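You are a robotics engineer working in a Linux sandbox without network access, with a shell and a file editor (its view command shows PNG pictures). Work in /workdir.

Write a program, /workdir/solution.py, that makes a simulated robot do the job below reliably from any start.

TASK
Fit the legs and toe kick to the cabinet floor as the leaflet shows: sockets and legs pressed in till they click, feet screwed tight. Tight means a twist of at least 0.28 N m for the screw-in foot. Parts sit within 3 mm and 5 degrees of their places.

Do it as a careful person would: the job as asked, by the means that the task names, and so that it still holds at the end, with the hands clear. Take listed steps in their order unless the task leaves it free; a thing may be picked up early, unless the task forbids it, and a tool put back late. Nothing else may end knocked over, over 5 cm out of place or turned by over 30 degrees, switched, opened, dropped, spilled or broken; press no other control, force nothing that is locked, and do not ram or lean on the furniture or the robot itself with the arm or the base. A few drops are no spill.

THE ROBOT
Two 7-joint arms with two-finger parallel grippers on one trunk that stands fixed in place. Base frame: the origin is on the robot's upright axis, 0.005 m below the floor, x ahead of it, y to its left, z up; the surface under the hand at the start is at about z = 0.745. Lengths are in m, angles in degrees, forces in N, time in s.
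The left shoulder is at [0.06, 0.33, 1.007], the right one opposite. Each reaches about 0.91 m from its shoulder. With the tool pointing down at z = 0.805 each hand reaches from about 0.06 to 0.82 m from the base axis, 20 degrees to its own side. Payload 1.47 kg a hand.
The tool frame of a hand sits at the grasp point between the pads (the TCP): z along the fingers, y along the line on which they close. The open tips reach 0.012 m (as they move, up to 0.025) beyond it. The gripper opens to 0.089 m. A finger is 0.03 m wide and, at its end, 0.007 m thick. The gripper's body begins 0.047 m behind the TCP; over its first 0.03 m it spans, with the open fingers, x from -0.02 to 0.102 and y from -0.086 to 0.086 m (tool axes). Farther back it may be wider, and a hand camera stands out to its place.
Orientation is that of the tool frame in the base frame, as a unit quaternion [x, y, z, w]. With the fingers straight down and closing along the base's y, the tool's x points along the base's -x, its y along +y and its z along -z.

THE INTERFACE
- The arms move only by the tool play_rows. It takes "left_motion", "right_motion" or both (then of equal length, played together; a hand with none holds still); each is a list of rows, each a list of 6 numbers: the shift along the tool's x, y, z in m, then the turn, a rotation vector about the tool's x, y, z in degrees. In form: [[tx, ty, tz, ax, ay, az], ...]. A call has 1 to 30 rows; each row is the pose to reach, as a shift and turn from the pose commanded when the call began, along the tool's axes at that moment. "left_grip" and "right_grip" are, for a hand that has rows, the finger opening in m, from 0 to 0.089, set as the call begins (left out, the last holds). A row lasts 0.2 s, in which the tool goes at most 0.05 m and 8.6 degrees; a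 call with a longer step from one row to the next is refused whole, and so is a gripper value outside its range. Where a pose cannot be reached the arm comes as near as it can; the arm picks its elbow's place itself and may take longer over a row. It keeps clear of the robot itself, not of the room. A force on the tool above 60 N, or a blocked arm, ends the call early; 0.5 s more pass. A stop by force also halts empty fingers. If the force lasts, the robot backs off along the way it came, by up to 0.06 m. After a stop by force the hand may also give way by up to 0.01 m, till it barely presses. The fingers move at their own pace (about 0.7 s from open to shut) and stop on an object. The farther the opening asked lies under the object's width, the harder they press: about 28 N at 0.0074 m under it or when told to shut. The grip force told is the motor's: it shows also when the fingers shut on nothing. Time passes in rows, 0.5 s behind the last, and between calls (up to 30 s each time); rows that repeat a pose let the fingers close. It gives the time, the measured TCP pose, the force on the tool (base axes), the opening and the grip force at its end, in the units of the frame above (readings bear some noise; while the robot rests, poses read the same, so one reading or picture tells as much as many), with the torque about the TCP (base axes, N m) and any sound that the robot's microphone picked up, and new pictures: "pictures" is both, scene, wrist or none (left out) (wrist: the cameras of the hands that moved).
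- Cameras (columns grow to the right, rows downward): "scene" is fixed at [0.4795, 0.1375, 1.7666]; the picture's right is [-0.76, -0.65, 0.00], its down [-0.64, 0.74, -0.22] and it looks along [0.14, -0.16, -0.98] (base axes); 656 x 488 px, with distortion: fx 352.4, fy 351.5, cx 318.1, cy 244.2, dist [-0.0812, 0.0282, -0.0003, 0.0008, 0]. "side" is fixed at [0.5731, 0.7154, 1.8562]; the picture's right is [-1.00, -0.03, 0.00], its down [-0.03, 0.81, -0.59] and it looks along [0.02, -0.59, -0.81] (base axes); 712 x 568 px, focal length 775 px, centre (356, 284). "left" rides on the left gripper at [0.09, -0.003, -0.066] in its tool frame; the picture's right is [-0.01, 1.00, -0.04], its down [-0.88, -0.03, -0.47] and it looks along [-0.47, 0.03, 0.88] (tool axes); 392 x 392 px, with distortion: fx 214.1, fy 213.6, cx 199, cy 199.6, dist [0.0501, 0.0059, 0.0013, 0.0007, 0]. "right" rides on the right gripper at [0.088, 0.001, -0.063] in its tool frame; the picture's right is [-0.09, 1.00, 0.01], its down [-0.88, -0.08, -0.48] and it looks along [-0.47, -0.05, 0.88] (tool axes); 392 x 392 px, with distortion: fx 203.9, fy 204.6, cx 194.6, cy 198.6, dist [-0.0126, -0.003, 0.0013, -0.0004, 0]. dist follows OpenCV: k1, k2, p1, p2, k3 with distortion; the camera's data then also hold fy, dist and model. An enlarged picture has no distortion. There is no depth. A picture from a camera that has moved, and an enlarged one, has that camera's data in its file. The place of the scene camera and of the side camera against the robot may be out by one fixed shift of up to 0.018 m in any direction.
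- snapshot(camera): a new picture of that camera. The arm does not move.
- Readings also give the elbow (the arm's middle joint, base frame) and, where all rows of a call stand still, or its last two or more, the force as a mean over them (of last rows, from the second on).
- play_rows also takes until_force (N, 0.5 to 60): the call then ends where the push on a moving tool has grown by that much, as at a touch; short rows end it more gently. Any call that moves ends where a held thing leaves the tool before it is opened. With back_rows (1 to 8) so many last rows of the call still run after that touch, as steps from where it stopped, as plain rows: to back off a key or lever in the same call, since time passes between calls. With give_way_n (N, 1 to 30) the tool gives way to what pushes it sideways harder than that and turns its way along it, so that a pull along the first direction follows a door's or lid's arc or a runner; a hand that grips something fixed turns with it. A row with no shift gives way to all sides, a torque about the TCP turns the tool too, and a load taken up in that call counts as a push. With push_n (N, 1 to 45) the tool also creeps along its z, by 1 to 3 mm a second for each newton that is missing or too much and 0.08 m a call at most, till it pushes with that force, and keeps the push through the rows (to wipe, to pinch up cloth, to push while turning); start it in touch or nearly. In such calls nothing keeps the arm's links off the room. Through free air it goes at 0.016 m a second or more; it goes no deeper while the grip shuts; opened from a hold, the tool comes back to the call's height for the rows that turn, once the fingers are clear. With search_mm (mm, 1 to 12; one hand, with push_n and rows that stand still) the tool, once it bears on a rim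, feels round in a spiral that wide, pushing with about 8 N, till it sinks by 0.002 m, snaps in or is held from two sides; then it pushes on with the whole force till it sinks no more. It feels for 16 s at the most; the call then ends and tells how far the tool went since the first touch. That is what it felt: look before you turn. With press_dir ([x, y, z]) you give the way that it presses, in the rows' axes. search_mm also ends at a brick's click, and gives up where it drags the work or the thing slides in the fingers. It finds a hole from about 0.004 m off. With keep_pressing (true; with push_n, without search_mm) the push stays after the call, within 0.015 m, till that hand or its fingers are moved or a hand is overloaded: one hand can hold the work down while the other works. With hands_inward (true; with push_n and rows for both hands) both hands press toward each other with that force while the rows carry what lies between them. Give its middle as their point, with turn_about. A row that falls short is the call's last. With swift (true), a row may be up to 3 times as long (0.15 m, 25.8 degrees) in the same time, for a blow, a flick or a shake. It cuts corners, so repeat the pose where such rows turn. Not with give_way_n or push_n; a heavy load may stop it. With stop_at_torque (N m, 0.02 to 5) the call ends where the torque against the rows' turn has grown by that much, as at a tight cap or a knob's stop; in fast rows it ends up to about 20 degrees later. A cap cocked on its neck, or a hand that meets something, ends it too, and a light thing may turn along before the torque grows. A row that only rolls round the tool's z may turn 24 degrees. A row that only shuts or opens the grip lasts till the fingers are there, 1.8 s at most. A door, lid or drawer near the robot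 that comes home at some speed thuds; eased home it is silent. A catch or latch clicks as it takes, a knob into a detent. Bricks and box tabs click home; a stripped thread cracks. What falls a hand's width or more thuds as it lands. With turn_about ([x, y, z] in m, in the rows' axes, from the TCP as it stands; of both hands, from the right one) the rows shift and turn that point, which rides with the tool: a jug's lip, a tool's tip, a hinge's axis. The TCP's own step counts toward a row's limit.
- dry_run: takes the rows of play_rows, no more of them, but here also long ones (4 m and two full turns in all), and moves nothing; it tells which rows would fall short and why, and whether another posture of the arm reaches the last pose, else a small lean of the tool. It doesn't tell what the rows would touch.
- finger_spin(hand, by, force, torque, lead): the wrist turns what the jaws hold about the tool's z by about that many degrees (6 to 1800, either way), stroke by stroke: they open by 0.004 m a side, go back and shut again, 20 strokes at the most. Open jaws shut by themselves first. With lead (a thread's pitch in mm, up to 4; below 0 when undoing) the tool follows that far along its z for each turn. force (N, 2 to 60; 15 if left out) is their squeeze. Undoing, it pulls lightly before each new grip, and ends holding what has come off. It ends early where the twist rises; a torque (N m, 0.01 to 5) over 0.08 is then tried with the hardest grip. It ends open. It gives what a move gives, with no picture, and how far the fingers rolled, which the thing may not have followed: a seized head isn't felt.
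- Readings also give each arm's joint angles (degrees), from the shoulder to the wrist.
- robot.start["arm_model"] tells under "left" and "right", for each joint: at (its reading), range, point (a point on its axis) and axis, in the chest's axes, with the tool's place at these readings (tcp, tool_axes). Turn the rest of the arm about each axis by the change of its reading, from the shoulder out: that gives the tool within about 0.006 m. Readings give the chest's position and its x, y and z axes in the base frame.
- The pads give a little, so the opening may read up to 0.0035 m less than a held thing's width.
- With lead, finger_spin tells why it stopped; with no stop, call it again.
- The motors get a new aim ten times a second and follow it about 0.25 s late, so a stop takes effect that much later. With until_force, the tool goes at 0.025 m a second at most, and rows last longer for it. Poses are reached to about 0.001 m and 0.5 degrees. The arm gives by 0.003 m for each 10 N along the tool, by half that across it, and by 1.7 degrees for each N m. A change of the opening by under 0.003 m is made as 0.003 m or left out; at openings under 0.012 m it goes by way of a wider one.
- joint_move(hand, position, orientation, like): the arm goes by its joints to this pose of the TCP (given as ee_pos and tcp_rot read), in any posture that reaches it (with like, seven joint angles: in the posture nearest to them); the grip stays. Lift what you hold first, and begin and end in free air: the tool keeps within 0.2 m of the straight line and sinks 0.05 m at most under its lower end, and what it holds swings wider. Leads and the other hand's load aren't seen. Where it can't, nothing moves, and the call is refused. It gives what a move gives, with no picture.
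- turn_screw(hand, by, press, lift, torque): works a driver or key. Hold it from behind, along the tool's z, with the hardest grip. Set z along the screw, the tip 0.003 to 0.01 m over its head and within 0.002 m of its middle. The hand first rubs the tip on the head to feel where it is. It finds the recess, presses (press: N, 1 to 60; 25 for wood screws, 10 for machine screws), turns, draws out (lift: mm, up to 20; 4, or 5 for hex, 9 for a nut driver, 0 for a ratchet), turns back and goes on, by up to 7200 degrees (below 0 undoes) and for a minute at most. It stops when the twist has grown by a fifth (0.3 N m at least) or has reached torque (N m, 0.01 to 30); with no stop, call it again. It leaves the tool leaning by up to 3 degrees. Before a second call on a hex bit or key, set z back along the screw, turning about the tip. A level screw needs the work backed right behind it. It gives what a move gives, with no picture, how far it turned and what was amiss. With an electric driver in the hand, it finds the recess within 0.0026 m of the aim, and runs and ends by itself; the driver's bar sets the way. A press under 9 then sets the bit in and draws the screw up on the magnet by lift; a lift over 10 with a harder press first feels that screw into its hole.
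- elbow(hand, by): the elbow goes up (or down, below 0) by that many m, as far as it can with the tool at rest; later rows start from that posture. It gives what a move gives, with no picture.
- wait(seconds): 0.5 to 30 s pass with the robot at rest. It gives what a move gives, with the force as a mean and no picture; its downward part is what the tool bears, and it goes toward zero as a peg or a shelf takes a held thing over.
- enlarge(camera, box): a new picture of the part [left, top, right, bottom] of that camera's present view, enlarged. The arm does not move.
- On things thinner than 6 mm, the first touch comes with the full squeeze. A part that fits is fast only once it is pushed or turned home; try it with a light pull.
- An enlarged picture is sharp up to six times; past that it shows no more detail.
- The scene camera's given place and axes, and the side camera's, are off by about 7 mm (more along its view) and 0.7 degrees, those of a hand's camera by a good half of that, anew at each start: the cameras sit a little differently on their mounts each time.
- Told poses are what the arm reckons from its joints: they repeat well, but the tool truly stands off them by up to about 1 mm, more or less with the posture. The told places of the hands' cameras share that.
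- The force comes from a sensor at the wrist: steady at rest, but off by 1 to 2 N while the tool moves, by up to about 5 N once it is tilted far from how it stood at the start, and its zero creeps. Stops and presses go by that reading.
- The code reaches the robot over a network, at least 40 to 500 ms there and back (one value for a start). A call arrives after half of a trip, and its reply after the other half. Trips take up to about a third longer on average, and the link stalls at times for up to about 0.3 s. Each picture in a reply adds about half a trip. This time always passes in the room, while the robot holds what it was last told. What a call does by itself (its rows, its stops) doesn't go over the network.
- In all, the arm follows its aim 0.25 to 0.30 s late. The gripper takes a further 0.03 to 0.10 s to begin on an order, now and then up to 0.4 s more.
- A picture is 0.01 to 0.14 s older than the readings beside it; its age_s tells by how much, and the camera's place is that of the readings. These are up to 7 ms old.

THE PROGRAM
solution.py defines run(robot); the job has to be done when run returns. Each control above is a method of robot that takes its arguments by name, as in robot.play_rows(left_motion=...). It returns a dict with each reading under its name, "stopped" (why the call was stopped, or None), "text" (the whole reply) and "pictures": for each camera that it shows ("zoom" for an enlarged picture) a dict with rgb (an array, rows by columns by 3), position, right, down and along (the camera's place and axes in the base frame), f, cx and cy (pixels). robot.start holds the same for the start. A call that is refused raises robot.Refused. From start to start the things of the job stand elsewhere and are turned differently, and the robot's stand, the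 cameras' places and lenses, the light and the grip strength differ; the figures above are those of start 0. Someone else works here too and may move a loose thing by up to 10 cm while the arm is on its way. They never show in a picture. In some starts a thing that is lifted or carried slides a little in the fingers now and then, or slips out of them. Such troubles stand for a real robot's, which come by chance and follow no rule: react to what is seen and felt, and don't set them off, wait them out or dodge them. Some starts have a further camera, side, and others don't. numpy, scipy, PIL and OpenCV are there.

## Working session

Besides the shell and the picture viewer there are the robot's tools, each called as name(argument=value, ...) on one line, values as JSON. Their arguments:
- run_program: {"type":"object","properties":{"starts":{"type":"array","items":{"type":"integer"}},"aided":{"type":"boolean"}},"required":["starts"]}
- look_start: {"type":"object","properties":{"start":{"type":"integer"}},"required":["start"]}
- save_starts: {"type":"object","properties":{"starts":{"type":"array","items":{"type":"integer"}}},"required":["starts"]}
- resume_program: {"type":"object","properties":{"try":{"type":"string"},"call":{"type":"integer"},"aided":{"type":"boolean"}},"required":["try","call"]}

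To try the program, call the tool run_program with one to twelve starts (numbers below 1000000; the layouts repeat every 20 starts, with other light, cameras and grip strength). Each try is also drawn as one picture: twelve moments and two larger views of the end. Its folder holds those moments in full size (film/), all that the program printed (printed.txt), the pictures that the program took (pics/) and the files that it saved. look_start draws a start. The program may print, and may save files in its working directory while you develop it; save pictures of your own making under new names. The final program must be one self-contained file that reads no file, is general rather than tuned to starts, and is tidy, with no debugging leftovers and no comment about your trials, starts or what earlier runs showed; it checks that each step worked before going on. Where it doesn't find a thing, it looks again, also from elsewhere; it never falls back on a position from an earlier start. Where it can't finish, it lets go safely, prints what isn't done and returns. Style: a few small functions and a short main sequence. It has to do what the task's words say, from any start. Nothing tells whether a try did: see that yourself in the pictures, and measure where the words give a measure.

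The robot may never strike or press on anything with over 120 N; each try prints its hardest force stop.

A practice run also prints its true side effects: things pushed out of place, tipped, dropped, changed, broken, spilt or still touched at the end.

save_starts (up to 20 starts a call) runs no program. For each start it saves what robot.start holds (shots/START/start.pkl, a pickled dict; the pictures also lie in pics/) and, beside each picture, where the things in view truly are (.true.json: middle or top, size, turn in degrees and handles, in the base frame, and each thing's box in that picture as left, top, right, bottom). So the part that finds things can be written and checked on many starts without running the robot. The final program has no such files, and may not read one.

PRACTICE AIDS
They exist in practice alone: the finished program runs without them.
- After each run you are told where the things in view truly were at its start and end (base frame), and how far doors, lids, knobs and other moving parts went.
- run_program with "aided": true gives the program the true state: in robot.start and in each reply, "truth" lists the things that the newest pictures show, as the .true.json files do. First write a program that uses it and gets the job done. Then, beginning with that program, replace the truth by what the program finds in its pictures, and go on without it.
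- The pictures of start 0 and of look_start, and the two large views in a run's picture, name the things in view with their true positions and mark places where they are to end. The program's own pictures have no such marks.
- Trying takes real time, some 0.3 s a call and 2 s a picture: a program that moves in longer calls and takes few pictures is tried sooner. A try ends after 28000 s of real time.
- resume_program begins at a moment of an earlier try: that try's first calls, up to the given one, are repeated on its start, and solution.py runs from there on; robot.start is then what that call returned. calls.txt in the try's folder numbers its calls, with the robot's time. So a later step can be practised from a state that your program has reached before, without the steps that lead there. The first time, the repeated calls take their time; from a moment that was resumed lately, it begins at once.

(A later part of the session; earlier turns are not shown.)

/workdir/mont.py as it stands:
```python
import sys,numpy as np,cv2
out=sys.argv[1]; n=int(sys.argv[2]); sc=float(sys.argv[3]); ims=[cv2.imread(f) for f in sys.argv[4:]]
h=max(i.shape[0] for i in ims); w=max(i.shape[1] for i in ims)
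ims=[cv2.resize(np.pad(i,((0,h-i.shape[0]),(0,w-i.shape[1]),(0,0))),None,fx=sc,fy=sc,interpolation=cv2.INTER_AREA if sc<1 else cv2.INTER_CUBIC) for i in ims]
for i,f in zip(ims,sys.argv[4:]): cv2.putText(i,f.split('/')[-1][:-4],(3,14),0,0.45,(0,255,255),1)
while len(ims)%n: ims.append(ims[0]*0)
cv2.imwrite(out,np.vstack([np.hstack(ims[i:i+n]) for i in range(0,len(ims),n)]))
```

```bash
cd /workdir && sed -n 1035,1408p solution.py
```

```text
# ---------------------------------------------------------------- the steps

TABLE_HEIGHT = 0.745  # roughly; the panel's holes tell it exactly
PITCH = 0.004
TIGHT, HARD_STOP = 0.36, 0.55  # N m: the twist asked for plus the sensor's error, and one that shows the thread's end
ROUNDS, MOVES = 12, 50  # how often to look round anew, and the moves in one round, at most


class Fitter:
    """Looks, picks, inserts, presses and screws, with one arm at a time."""

    def __init__(self, robot):
        self.arms = [Arm(robot, side) for side in ("right", "left")]
        self.bench = Bench(shift(z=TABLE_HEIGHT + PANEL_THICKNESS), 1)
        self.surveys = 0
        self.push = 24  # N, on a foot while it is tightened

    @property
    def out(self):
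        return [arm for arm in self.arms if not arm.parked]

    def travel(self, arm, pose):
        """Bring the hand to the pose, with the other arm out of the way."""
        for other in self.out:
            if other is not arm:
                self.park(other)
        arm.parked = False
        self.move_over(arm, pose)

    def park(self, arm):
        aside = arm.shoulder + [0.24, 0.23 * arm.outward, 0.05]
        self.move_over(arm, shift(*aside) @ turn(z=45 * arm.outward) @ turn(x=180))
        arm.parked = True

    def move_over(self, arm, pose):
        """Rise as far as needed, swing over and come down to the pose, or as near to it as the arm can."""
        chart = self.bench.chart(0.015)
        points = np.vstack([thing.points for thing in (hand(np.eye(4), arm.opening), arm.load) if thing])
        for level in self.bench.table + np.arange(0.06, 0.36, 0.02):
            start, end = (shift(z=max(level - tool[2, 3], 0)) @ tool for tool in (arm.pose, pose))
            path = np.linspace(arm.solve([start], arm["joint angles"])[0][0], arm.solve([end])[0][0], 40)
            if self.bench.clearance(chart, arm, path, points).min() > 0.015:
                break
        if level > arm.pose[2, 3] + 0.002:
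            arm.glide(arm.tool_at(path[0]))
        # Only short swings are sure to follow the path that was checked.
        for index in np.linspace(0, len(path) - 1, int(np.ptp(path[:, :6], axis=0).max() / 55) + 2, dtype=int):
            if index or np.abs(path[0] - arm["joint angles"]).max() > 12:
                arm.swing(path[index])
        if level > pose[2, 3]:
            arm.glide(arm.tool_at(arm.solve([pose], path[-1])[0][0]))

    def look_at(self, arm, target, *stance):
        """The view of the target from that stance, in a list that is empty if the arm cannot get there."""
        try:
            self.travel(arm, arm.aim(target, *stance))
        except arm.robot.Refused:
            return []
        return [arm.look()]

    def look_around(self, arm):
        """Views of this arm's side of the table, from other places each time."""
        stances = (0.2, 0.08, 0, 28), (0.2, 0.33, 0, 28), (0.05, 0.4, 70, 10), (-0.05, 0.27, -100, 10), (0, 0, -55, 30)
        middle = self.bench.panel.middle + turn(z=137 * self.surveys)[:3, 0] * 0.02 * min(self.surveys, 3)
        return [view for x, y, roll, lean in stances
                for view in self.look_at(arm, middle + [x, y * arm.outward, 0], 0.35, roll * arm.outward, lean)]

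    def calibrate_cameras(self):
        """Find the bare panel and calibrate both hand cameras on it. Returns the views taken."""
        level = self.bench.panel.pose[2, 3]
        tries = (find_panel(view, level) for x, y in product((0.45, 0.6, 0.3), (0, 0.15, -0.15))
                 for view in self.look_at(self.arms[y > 0], np.array([x, y, level]), 0.4))
        guess = next(filter(None, tries), None)
        if not guess:
            raise Setback("the panel is not to be seen")
        self.bench, sessions = Bench(*guess), []
        for arm in self.arms:
            sessions.append(self.look_around(arm))
            for distance, roll, lean in (0.27, -120, 0), (0.24, -30, 35), (0.24, 55, 35), (0.27, 120, 0):
                sessions[-1] += self.look_at(arm, guess[0][:3, 3], distance, roll * arm.outward, lean)
        pose, scale, corrections = calibrate(sessions, *guess)
        for arm, views, correction in zip(self.arms, sessions, corrections):
            arm.correction = correction
            for view in views:
                view.pose = view.pose @ correction
        self.bench = Bench(pose, scale)
        return sum(sessions, [])

    def survey(self):
        """Look round with both hands and find everything anew."""
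        views = sum(map(self.look_around, self.arms), []) if self.surveys else self.calibrate_cameras()
        self.surveys += 1
        self.bench.survey(views)
        for part in self.bench.loose:
            if part.kind == "leg":
                self.find_open_end(part)
        self.bench.settle()

    def find_open_end(self, leg):
        """Look at one end of a leg, in doubt at both, and turn its model round if the bore is at the other."""
        arm = min(self.arms, key=lambda arm: length(leg.middle - arm.shoulder))
        tools = np.array([about(leg.middle, leg.pose[:3, 1] * tilt) @ arm.aim(leg.middle, 0.25, roll)
                          for tilt in (-40, 0, 40) for roll in range(-150, 151, 30)
                          if abs(turn(*leg.pose[:3, 1] * tilt)[:3, 2] @ leg.pose[:3, 2]) > 0.55])
        eyes = (tools @ arm.mount)[:, :3, 3]
        ends = np.sign((eyes - leg.middle) @ leg.pose[:3, 2])
        sight = np.linspace(leg.middle + 0.02 * UP, eyes - 0.08 * UP, 30)
        hidden = (self.bench.chart(0.018, leg)[cell_of(sight)] > sight[..., 2]).any(axis=0)
        stretch = length(tools[:, :3] @ [0, 0, -0.25, 1] - arm.shoulder)
        costs, evidence = np.minimum(self.bench.costs(arm, tools, arm.opening), 1000) + 500 * hidden + stretch, 0
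        for _ in range(2):
            best = costs.argmin()
            self.travel(arm, tools[best])
            view = arm.look(leg.middle)
            tube = replace(leg, solids=leg.solids[:1])
            evidence += bore_evidence(view, fit([view], [tube], [0.004, 0.004, 0, 0, 0, 4], above=nest_level(leg))[0])
            if abs(evidence) > 0.5:
                break
            costs[ends == ends[best]] += 300
            costs[best] = np.inf
        if evidence < 0:
            leg.pose = reversed_leg(leg).pose

    def pick(self, arm, tool, part):
        """Look at the part from close by, take it and lift it."""
        bench, rocking = self.bench, 2 * (8 < part.tilt % 90 < 82)
        arm.grip(bench.opening(part.kind))
        self.travel(arm, shift(z=HOVER) @ tool)
        seen, share = fit([arm.look()], [part], [0.005, 0.005, 0.0002, rocking, rocking, 4], above=nest_level(part),
                          others=[other for other in bench.loose + bench.fitted if other is not part],
                          reaches=(0.009, 0.006, 0.004, 0.002))
        if share < 0.4:
            raise Setback(f"the {part.kind} is not where it was")
        arm.straddle(bench.above_ground(seen.pose @ inverse(part.pose) @ tool, seen), KINDS[part.kind].spare)
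        arm.grip(0)
        arm.load = between_fingers(seen.at(inverse(arm.pose) @ propped_up(seen).pose))
        if not toppled(seen):
            self.check_grip(arm)
        bench.loose.remove(part)
        arm.rise(0.06 if toppled(seen) else 0.03)
        self.check_grip(arm)

    def check_grip(self, arm, kind=None):
        kind = kind or arm.load.kind
        if abs(arm.opening - KINDS[kind].width * self.bench.scale) > 0.006:
            raise Setback(f"the {kind} is not properly in the hand")

    def track_load(self, arm, view):
        across = arm.pose[:3, 1]
        held, share = fit([view], [arm.held], [0.002, 0.001, 0, 0.1, 0.2, 5], np.c_[np.cross(across, UP), across, UP],
                          reaches=(0.005, 0.004, 0.003, 0.002, 0.002, 0.001), either=True)
        if share < 0.22:
            raise Setback(f"the {held.kind} has twisted in the hand")
        arm.held = held

    def gauge(self, arm, tool, seat):
        """Touch the load down beside its seat, to feel how far it has slid in the fingers."""
        bench, kind = self.bench, arm.load.kind

        def over_rim(height):
            hovering = bench.home(kind, seat, KINDS[kind].entry * bench.scale + height)
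            return tool_to_put(arm.load, hovering, tool) @ shift(y=0.008)

        self.travel(arm, over_rim(0.04))
        bench.track_panel([arm.look()], [arm.held])
        arm.glide(over_rim(0.035))
        slid = arm.lower(over_rim(-0.012), 4) - 0.012
        self.check_grip(arm)
        if slid < -0.011:
            raise Setback("the seat is not where it was")
        if slid > 0.0015 and kind == "foot":
            raise Setback("the foot has slid in the fingers and may be askew")
        arm.held = arm.held.at(shift(z=-slid) @ arm.held.pose)

    def insert(self, arm, tool, seat):
        """Line the held part up by eye and lower it into its seat; if it lands on the rim, try beside."""
        bench, kind = self.bench, arm.load.kind
        entry = KINDS[kind].entry * bench.scale
        for x, y in (0, 0), (1, 0), (-1, 0), (0, 0), (0, 1), (0, -1), (2, 0), (-2, 0):
            if x == y == 0:
                self.gauge(arm, tool, seat)
            arm.glide(shift(z=entry + 0.015) @ tool_to_put(arm.load, bench.home(kind, seat), tool), 0.01)
            view = arm.look()
            self.track_load(arm, view)
            bench.track_panel([view], others=[arm.held])
            goal = tool_to_put(arm.load, bench.home(kind, seat), tool)
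            goal[:3, 3] += 0.001 * (x * np.cross(UP, goal[:3, 1]) + y * goal[:3, 1])
            arm.glide(shift(z=entry + 0.006) @ goal, 0.01)
            arm.glide(shift(z=entry + 0.003) @ goal)
            gap = arm.lower(goal, 11)
            if kind == "toe kick" and gap < 0.008:  # a ring may have caught on its leg
                gap = arm.ease_down(goal)
            self.check_grip(arm)
            if gap < KINDS[kind].lodged * bench.scale:
                bench.seated[kind, seat] = gap
                return self.release(arm)
        raise Setback(f"the {kind} does not go into its seat")

    def put_down(self, arm, tool, part):
        goal = tool_to_put(arm.load, part, tool)
        self.travel(arm, shift(z=0.04) @ goal)
        arm.lower(shift(z=-0.003) @ goal, 4, 0.003)
        self.check_grip(arm)
        self.bench.loose.append(part)
        self.release(arm)
        arm.glide(raised(arm.pose, 0.045))

    def release(self, arm):
        arm.grip(self.bench.opening(arm.load.kind))
        arm.load = None

    def reach_over(self, part, tip_height, opening, headings):
        """Bring a hand straight over a seated part, with the tips at this height on it. Returns the arm."""
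        bench = self.bench

        def tool(heading):
            return part.pose @ shift(z=tip_height + fingertip(max(opening - 0.013, 0))) @ turn(z=heading) @ turn(x=180)

        tools = [tool(heading) for heading in headings]
        choices = [(cost + length(as_row(inverse(arm.pose) @ pose) * [300, 300, 300, 0.5, 0.5, 0.5]), arm, pose)
                   for arm in self.arms for pose, cost in zip(tools, bench.costs(arm, shift(z=0.03) @ tools, opening))]
        _, arm, pose = min(choices, key=itemgetter(0))
        row = as_row(inverse(arm.pose) @ pose)
        if opening and length(row[:2]) < 0.005 and length(row[3:]) < 10:
            arm.glide(pose)
            return arm
        for other in self.out:
            other.rise(0.045)
        arm.grip(opening)
        self.travel(arm, shift(z=0.04) @ pose)
        before = bench.panel.pose
        bench.track_panel([arm.look()])
        pose = bench.panel.pose @ inverse(before) @ pose
        arm.glide(shift(z=0.025 if opening else 0.006) @ pose)
        if arm.lower(pose, 4, 0.003) > 0.005:
            raise Setback(f"the {part.kind} stands too high in its seat")
        return arm

    def press_home(self, part):
        """Push until the part clicks: a socket held by its cup, a leg under the closed fingertips."""
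        scale = self.bench.scale
        if part.kind == "socket":
            arm = self.reach_over(part, 0.009 * scale, self.bench.opening("socket"), (0, 180))
            arm.grip(0)
        else:
            arm = self.reach_over(part, LEG_LENGTH * scale, 0, ROUND)
        for force in (44, 53):
            arm.press(force)
            if any(other.clicked for other in self.arms):
                break
        if part.kind == "socket":
            arm.grip(self.bench.opening("socket"))
        arm.rise(0.04)
        if not any(other.clicked for other in self.arms):
            raise Setback(f"the {part.kind} did not click")

    def screw_down(self, seat):
        """Run the foot down its thread, stroke by stroke, until the twist rises. Returns the arm."""
        bench, place, opening = self.bench, ("foot", seat), self.bench.opening("foot")
        arm = self.reach_over(bench.home(*place, bench.seated[place]), 0.024 * bench.scale, opening, ROUND)
        for _ in range(6):
            arm.regrip(opening, -160 - arm.roll)
            self.check_grip(arm, "foot")
            stopped = arm.play(helix(np.arange(1, 31) * 10.5, PITCH * bench.scale), stop_at_torque=0.12)
            bench.seated[place] = max(bench.seated[place] - (arm.roll + 160) / 360 * PITCH * bench.scale, 0)
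            if stopped:
                break
        if arm.roll > 90:
            arm.regrip(opening, -90)
        return arm

    def screw_tight(self, seat):
        """Tighten the foot while pressing on it, so that the panel does not turn along."""
        arm, twists = self.screw_down(seat), np.zeros(1)
        heights = [arm.pose[2, 3]]
        arm.play(np.zeros((4, 6)), push_n=self.push, keep_pressing=True)
        while len(twists) < 22 and twists[-1] < HARD_STOP and np.sum(twists > TIGHT) < 6:
            heights.append(arm.pose[2, 3])
            if heights[-2] - heights[-1] > 0.0012:  # the pads slide down the head
                self.push = max(self.push - 9, 10)
            if heights[0] - heights[-1] > 0.006:
                break
            arm.play(helix([1.5, 2.5, 2.5], PITCH), push_n=self.push, keep_pressing=True)
            twists = np.r_[twists, arm["moment"][2]]
        arm.play(np.zeros((3, 6)), push_n=1)
        arm.grip(self.bench.opening("foot"))
        arm.rise(0.04)
        if twists.max() <= TIGHT or self.bench.seated["foot", seat] > 0.003:
            raise Setback("the foot is not screwed down tight")

    def move_next(self, kind):
        """Bring a part into a free seat, or to where it can be taken better."""
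        bench = self.bench
        _, pick, place, seat = bench.next_move(self.arms, kind)
        for arm in self.arms:
            arm.clicked = False
        try:
            self.pick(pick.arm, pick.tool, pick.part)
            if seat is None:
                self.put_down(place.arm, place.tool, place.part)
            else:
                self.insert(place.arm, place.tool, seat)
        except (Setback, pick.arm.robot.Refused):
            if pick.part in bench.loose:
                bench.failed.append(pick.tool)
            elif pick.arm.holds:
                bench.failed.append(place.tool)
                self.put_down(pick.arm, pick.tool, pick.part)
            raise
        if seat is None and kind != "leg":
            self.survey()

    def fasten(self, kind, seat):
        if kind == "foot":
            self.screw_tight(seat)
        elif kind != "toe kick":
            self.press_home(self.bench.home(kind, seat))
        self.bench.seated[kind, seat] = 0
        self.bench.fast.add((kind, seat))

    def fit_all(self):
        for _ in range(MOVES):
            for place in self.bench.seated.keys() - self.bench.fast:
                self.fasten(*place)
            if not self.bench.unfinished():
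                return
            self.move_next(self.bench.unfinished()[0][0])

    def let_go(self):
        """Lower whatever a hand still holds until it bears, release it and withdraw."""
        for arm in self.out:
            if arm.holds:
                arm.lower(shift(z=self.bench.table - arm.held.bottom) @ arm.pose, 4, 0.005)
            arm.load = None
            arm.grip(min(arm.opening + 0.013, OPEN))
            arm.rise(HOVER)
            arm.grip(OPEN)

    def stand_clear(self):
        for arm in self.out:
            self.park(arm)


def between_fingers(part):
    """A part's pose in the tool frame once the pads have centred it and turned it flat between them."""
    axis = part.pose[:3, 1 if part.kind == "toe kick" else 2]
    wanted = axis * ([0, 1, 0] if part.kind == "toe kick" else [1, 0, 1])
    twist = np.degrees(np.cross(axis, wanted / length(wanted)))
    return part.at(shift(y=-part.middle[1]) @ about(part.middle, twist) @ part.pose)


def tool_to_put(load, part, like):
    """The tool pose that puts the load at the part's pose; of equal ones, that which is turned most like `like`."""
    spins = KINDS[part.kind].spins
    tools = [part.pose @ turn(z=spin) @ inverse(load.pose) for spin in (spins if len(spins) <= 2 else range(360))]
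    return max(tools, key=lambda tool: np.sum(tool[:3, :3] * like[:3, :3]))


def attempt(*steps):
    try:
        for step in steps:
            step()
    except Exception as trouble:  # whatever it was, a hand may have to let go and look again
        print("Setback:", trouble)


def run(robot):
    fitter = Fitter(robot)
    for _ in range(ROUNDS):
        if fitter.bench.unfinished():
            attempt(fitter.let_go, fitter.survey, fitter.fit_all)
    attempt(fitter.let_go, fitter.stand_clear)
    left = [f"{kind} {seat + 1}" for kind, seat in fitter.bench.unfinished()]
    print("Not done: " + ", ".join(left) if left else "All parts are fitted.")
```

```bash
cd /workdir && ls runs/036_start134/pics | tr '\n' ' '; echo; wc -l runs/036_start134/calls.txt; cat dev/calls.py; cat dev/hook.py
```

```text
000_left.json 000_left.png 000_right.json 000_right.png 000_scene.json 000_scene.png 000_side.json 000_side.png 013_right.json 013_right.png 016_right.json 016_right.png 018_right.json 018_right.png 020_right.json 020_right.png 023_right.json 023_right.png 025_right.json 025_right.png 027_right.json 027_right.png 031_right.json 031_right.png 035_right.json 035_right.png 037_right.json 037_right.png 043_left.json 043_left.png 046_left.json 046_left.png 049_left.json 049_left.png 051_left.json 051_left.png 054_left.json 054_left.png 056_left.json 056_left.png 060_left.json 060_left.png 065_left.json 065_left.png 067_left.json 067_left.png 073_zoom.json 073_zoom.png 075_zoom.json 075_zoom.png 078_zoom.json 078_zoom.png 080_zoom.json 080_zoom.png 084_zoom.json 084_zoom.png 090_left.json 090_left.png 1001_left.json 1001_left.png 1009_right.json 1009_right.png 1011_right.json 1011_right.png 1013_right.json 1013_right.png 1015_right.json 1015_right.png 1017_right.json 1017_right.png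 1022_left.json 1022_left.png 1024_left.json 1024_left.png 1026_left.json 1026_left.png 1028_left.json 1028_left.png 1030_left.json 1030_left.png 106_right.json 106_right.png 108_right.json 108_right.png 110_right.json 110_right.png 113_right.json 113_right.png 115_right.json 115_right.png 121_left.json 121_left.png 123_left.json 123_left.png 125_left.json 125_left.png 128_left.json 128_left.png 130_left.json 130_left.png 135_zoom.json 135_zoom.png 137_zoom.json 137_zoom.png 140_zoom.json 140_zoom.png 142_zoom.json 142_zoom.png 144_zoom.json 144_zoom.png 147_right.json 147_right.png 154_right.json 154_right.png 158_right.json 158_right.png 174_left.json 174_left.png 181_left.json 181_left.png 185_left.json 185_left.png 198_left.json 198_left.png 208_left.json 208_left.png 212_left.json 212_left.png 221_left.json 221_left.png 235_right.json 235_right.png 243_right.json 243_right.png 245_right.json 245_right.png 247_right.json 247_right.png 249_right.json 249_right.png 251_right.json 251_right.png 257_left.json 257_left.png 259_left.json 259_left.png 261_left.json 261_left.png 263_left.json 263_left.png 265_left.json 265_left.png 270_zoom.json 270_zoom.png 272_zoom.json 272_zoom.png 274_zoom.json 274_zoom.png 276_zoom.json 276_zoom.png 278_zoom.json 278_zoom.png 284_left.json 284_left.png 291_left.json 291_left.png 295_left.json 295_left.png 306_left.json 306_left.png 319_right.json 319_right.png 338_left.json 338_left.png 345_left.json 345_left.png 349_left.json 349_left.png 359_left.json 359_left.png 370_right.json 370_right.png 388_left.json 388_left.png 395_left.json 395_left.png 399_left.json 399_left.png 409_left.json 409_left.png 418_right.json 418_right.png 426_right.json 426_right.png 431_right.json 431_right.png 440_right.json 440_right.png 447_right.json 447_right.png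 453_right.json 453_right.png 458_right.json 458_right.png 467_right.json 467_right.png 477_left.json 477_left.png 492_right.json 492_right.png 494_right.json 494_right.png 496_right.json 496_right.png 498_right.json 498_right.png 500_right.json 500_right.png 504_left.json 504_left.png 506_left.json 506_left.png 508_left.json 508_left.png 510_left.json 510_left.png 512_left.json 512_left.png 517_left.json 517_left.png 528_right.json 528_right.png 530_right.json 530_right.png 532_right.json 532_right.png 534_right.json 534_right.png 536_right.json 536_right.png 541_left.json 541_left.png 543_left.json 543_left.png 545_left.json 545_left.png 548_left.json 548_left.png 550_left.json 550_left.png 554_left.json 554_left.png 564_right.json 564_right.png 566_right.json 566_right.png 569_right.json 569_right.png 571_right.json 571_right.png 573_right.json 573_right.png 578_left.json 578_left.png 580_left.json 580_left.png 582_left.json 582_left.png 584_left.json 584_left.png 586_left.json 586_left.png 591_left.json 591_left.png 600_right.json 600_right.png 602_right.json 602_right.png 604_right.json 604_right.png 606_right.json 606_right.png 608_right.json 608_right.png 612_left.json 612_left.png 614_left.json 614_left.png 616_left.json 616_left.png 618_left.json 618_left.png 620_left.json 620_left.png 625_left.json 625_left.png 636_right.json 636_right.png 638_right.json 638_right.png 640_right.json 640_right.png 642_right.json 642_right.png 644_right.json 644_right.png 649_left.json 649_left.png 651_left.json 651_left.png 653_left.json 653_left.png 655_left.json 655_left.png 657_left.json 657_left.png 662_left.json 662_left.png 674_right.json 674_right.png 676_right.json 676_right.png 678_right.json 678_right.png 680_right.json 680_right.png 682_right.json 682_right.png 687_left.json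 687_left.png 689_left.json 689_left.png 691_left.json 691_left.png 693_left.json 693_left.png 695_left.json 695_left.png 700_left.json 700_left.png 711_right.json 711_right.png 713_right.json 713_right.png 715_right.json 715_right.png 717_right.json 717_right.png 719_right.json 719_right.png 724_left.json 724_left.png 726_left.json 726_left.png 728_left.json 728_left.png 730_left.json 730_left.png 732_left.json 732_left.png 737_left.json 737_left.png 746_left.json 746_left.png 750_left.json 750_left.png 755_left.json 755_left.png 760_left.json 760_left.png 767_left.json 767_left.png 771_left.json 771_left.png 776_left.json 776_left.png 781_left.json 781_left.png 792_left.json 792_left.png 798_left.json 798_left.png 802_left.json 802_left.png 842_left.json 842_left.png 850_left.json 850_left.png 854_left.json 854_left.png 895_right.json 895_right.png 904_right.json 904_right.png 908_right.json 908_right.png 950_right.json 950_right.png 957_right.json 957_right.png 961_right.json 961_right.png 970_right.json 970_right.png 980_right.json 980_right.png 982_right.json 982_right.png 984_right.json 984_right.png 986_right.json 986_right.png 988_right.json 988_right.png 993_left.json 993_left.png 995_left.json 995_left.png 997_left.json 997_left.png 999_left.json 999_left.png 
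973 runs/036_start134/calls.txt
import sys; sys.path[:0]=['/workdir/dev']
from rec import *
from scipy.spatial.transform import Rotation
np.set_printoptions(precision=1,suppress=True,linewidth=200)
R=records(int(sys.argv[1]))
for i in range(int(sys.argv[2]),min(int(sys.argv[3])+1,len(R))):
    n,k,r=R[i]
    if not isinstance(r,dict): print(i,n,r); continue
    h=k.get('hand') or k.get('camera') or ('left' if 'left_motion' in k else 'right')
    if n in('snapshot','enlarge'): print(i,n,h); continue
    m=k.get(h+'_motion'); z=Rotation.from_quat(r[h+'_tcp_rot']).as_matrix()[:,2]
    print(i,n[:5],h[0],f't={r["time_s"]:.0f}',len(m) if m else '',{a.split('_')[-1]:round(b,3) for a,b in k.items() if isinstance(b,(int,float))} or '',np.array(r[h+'_ee_pos'])*1e3,'tilt%.0f'%np.degrees(np.arccos(min(1,-z[2]))),'F',np.array(r[h+'_ft_force']),'w%.1f'%(r[h+'_grip_width']*1e3),r.get('heard') or '',(r['stopped'] or '')[25:70], *([np.round(r[h+'_joint angles']).astype(int)] if len(sys.argv)>4 else []))


# ======== dev hook
import pickle as _pk, time as _time, traceback as _tb
np.set_printoptions(precision=4, suppress=True, linewidth=170)
class _Rec:
    def __init__(s, robot):
        s._r = robot; s.Refused = robot.Refused; s.start = robot.start; s._f = open('rec.pkl', 'wb'); s.n = 0; s.t = 0; s.truth = robot.start.get('truth'); s._put('start', {}, robot.start)
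    def _put(s, name, k, r):
        if isinstance(r, dict):
            s.t = r.get('time_s', s.t); s.truth = r.get('truth') or s.truth
            r = {**r, 'pictures': {c: {**p, 'rgb': cv2.imencode('.png', p['rgb'])[1]} for c, p in (r.get('pictures') or {}).items()}}
        _pk.dump((name, k, r), s._f); s._f.flush()
    def __getattr__(s, name):
        def f(**k):
            s.n += 1
            try: r = getattr(s._r, name)(**k)
            except s.Refused as e:
                s._put(name, k, str(e)); print('REFUSED', s.n, name, e); raise
            s._put(name, k, r)
            if 'out of reach' in r['text']: print('OUT OF REACH', s.n)
            if r.get('heard'): print('   heard', s.n, r['heard'])
            return r
        return f
def _wrap(cls, name, after):
    f = getattr(cls, name)
    def g(*a, **k):
        r = f(*a, **k); after(r, *a); return r
    setattr(cls, name, g)
_wrap(Fitter, 'survey', lambda r, s: print(f'[{_R.n}] survey s={s.bench.scale:.4f}', s.bench.panel.middle, *sorted(f'{p.kind[0]}{p.tilt:.0f}({p.middle[0]*1e3:.0f},{p.middle[1]*1e3:.0f},{(p.bottom-s.bench.table)*1e3:.0f})' for p in s.bench.loose)))
_wrap(Bench, 'next_move', lambda r, *a: print(f'[{_R.n} t={_R.t:.0f}]', r[1].arm.side, r[1].part.kind, r[1].part.middle[:2], '->', r[3], 'tilts', *[round(angle(o.tool[:3, 2], -UP)) for o in r[1:3]], round(r[0])))
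_fit = fit; _fits = open('fits.pkl', 'wb'); _F = []
_wrap(Fitter, '__init__', lambda r, s, *a: _F.append(s))
def fit(views, things, slack, axes=np.eye(3), *a, **k):
    import sys
    r = _fit(views, things, slack, axes, *a, **k); who = sys._getframe(1).f_code.co_name
    if who[0] == '<': who = sys._getframe(2).f_code.co_name
    if who in ('pick', 'track_load', 'track_panel', 'find_open_end'):
        d = np.r_[(r[0].middle - things[0].middle) @ axes * 1e3, as_row(r[0].pose @ inverse(things[0].pose))[3:] @ axes]
        print(f'   {_R.n} {who} {r[1]:.2f}', *[f'{x:.1f}' for x in d])
        P = lambda t: (t.kind, t.pose); _pk.dump(dict(n=_R.n, who=who, things=[P(t) for t in things], got=P(r[0]), others=[P(t) for t in (a[0] if a else k.get('others', ()))], scale=_F[0].bench.scale, corr={x.side: x.correction for x in _F[0].arms}, fitted=[P(t) for t in [_F[0].bench.panel] + _F[0].bench.fitted]), _fits); _fits.flush()
        if hasattr(type(_R), 'replay'): _R.fits.append((_R.n, who, views, things, r[0], a[0] if a else k.get('others', ())))
    return r
_be = bore_evidence
def bore_evidence(v, l):
    e = _be(v, l); print(f'   bore {e:.2f}'); return e
_wrap(Arm, 'lower', lambda r, s, *a: print(f'   {_R.n} lower', __import__('sys')._getframe(2).f_code.co_name, f'{r * 1e3:.1f}'))
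_play = Arm.play
def _p(s, rows, grip=None, **o):
    r = _play(s, rows, grip, **o)
    if o.get('keep_pressing') or 'stop_at_torque' in o: print('   stroke' if 'stop_at_torque' in o else '   tighten', s['moment'][2], o.get('push_n'), round(s.pose[2, 3] * 1e3, 1))
    return r
Arm.play = _p
_log = open('log.txt', 'w'); _print = print
def print(*a, **k):
    _print(*a, **k, file=_log, flush=True)
    if str(a[0])[:1].isupper() or a[0] == 'calls': _print(f'[{_R.n}]', ' '.join(map(str, a))[-600:] if 'Traceback' in str(a[0]) else 'drop' if 'left the tool' in str(a) else ' '.join(map(str, a))[:90])
def attempt(*steps):
    try:
        for step in steps: step()
    except (Setback, _R.Refused) as trouble: print("Setback:", trouble)
    except Exception: print(_tb.format_exc())
_run = run
def run(robot):
    global _R
    _R = robot if hasattr(type(robot), 'replay') else _Rec(robot); t = _time.time()
    try: _run(_R)
    except Exception: print(_tb.format_exc())
    print('calls', _R.n, 'sim', _R.t, 'real', round(_time.time() - t), 'cpu', round(_time.process_time()))
ROUNDS = 7
```

```bash
cd /workdir && P=runs/036_start134/pics && python mont.py /tmp/m1.png 4 1 $P/477_left.png $P/500_right.png $P/512_left.png $P/517_left.png $P/554_left.png $P/591_left.png $P/625_left.png $P/662_left.png $P/700_left.png $P/737_left.png $P/746_left.png $P/750_left.png && python mont.py /tmp/m2.png 4 1 $P/755_left.png $P/767_left.png $P/781_left.png $P/792_left.png $P/950_right.png $P/957_right.png $P/961_right.png $P/970_right.png $P/980_right.png $P/984_right.png $P/986_right.png $P/988_right.png; sed -n 1,3p runs/036_start134/calls.txt | cut -c1-200; sed -n 885,925p runs/036_start134/calls.txt | cut -c1-200
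```

```text
1 0.9 s play_rows
2 2.5 s play_rows
3 3.5 s play_rows
885 1940.1 s play_rows
886 1941.5 s play_rows
887 1942.9 s play_rows
888 1944.2 s play_rows
889 1947.3 s joint_move
890 1949.1 s play_rows
891 1949.3 s snapshot
892 1950.7 s play_rows
893 1954.7 s play_rows
894 1956.3 s play_rows
895 1957.5 s play_rows
896 1959.0 s play_rows
897 1961.8 s joint_move
898 1962.1 s snapshot
899 1963.6 s play_rows
900 1969.0 s play_rows
901 1970.3 s play_rows
902 1970.6 s snapshot
903 1972.1 s play_rows
904 1973.4 s play_rows
905 1975.5 s play_rows
906 1976.6 s play_rows
907 1978.1 s play_rows
908 1979.2 s play_rows
909 1980.8 s joint_move
910 1981.1 s snapshot
911 1982.6 s play_rows
912 1985.4 s play_rows
913 1986.4 s play_rows
914 1987.9 s play_rows
915 1989.5 s play_rows
916 1990.7 s play_rows
917 1992.2 s play_rows
918 1993.8 s play_rows
919 1998.1 s joint_move
920 1998.3 s snapshot
921 1999.9 s joint_move
922 2000.1 s snapshot
923 2002.5 s joint_move
924 2002.8 s snapshot
925 2007.3 s joint_move
```

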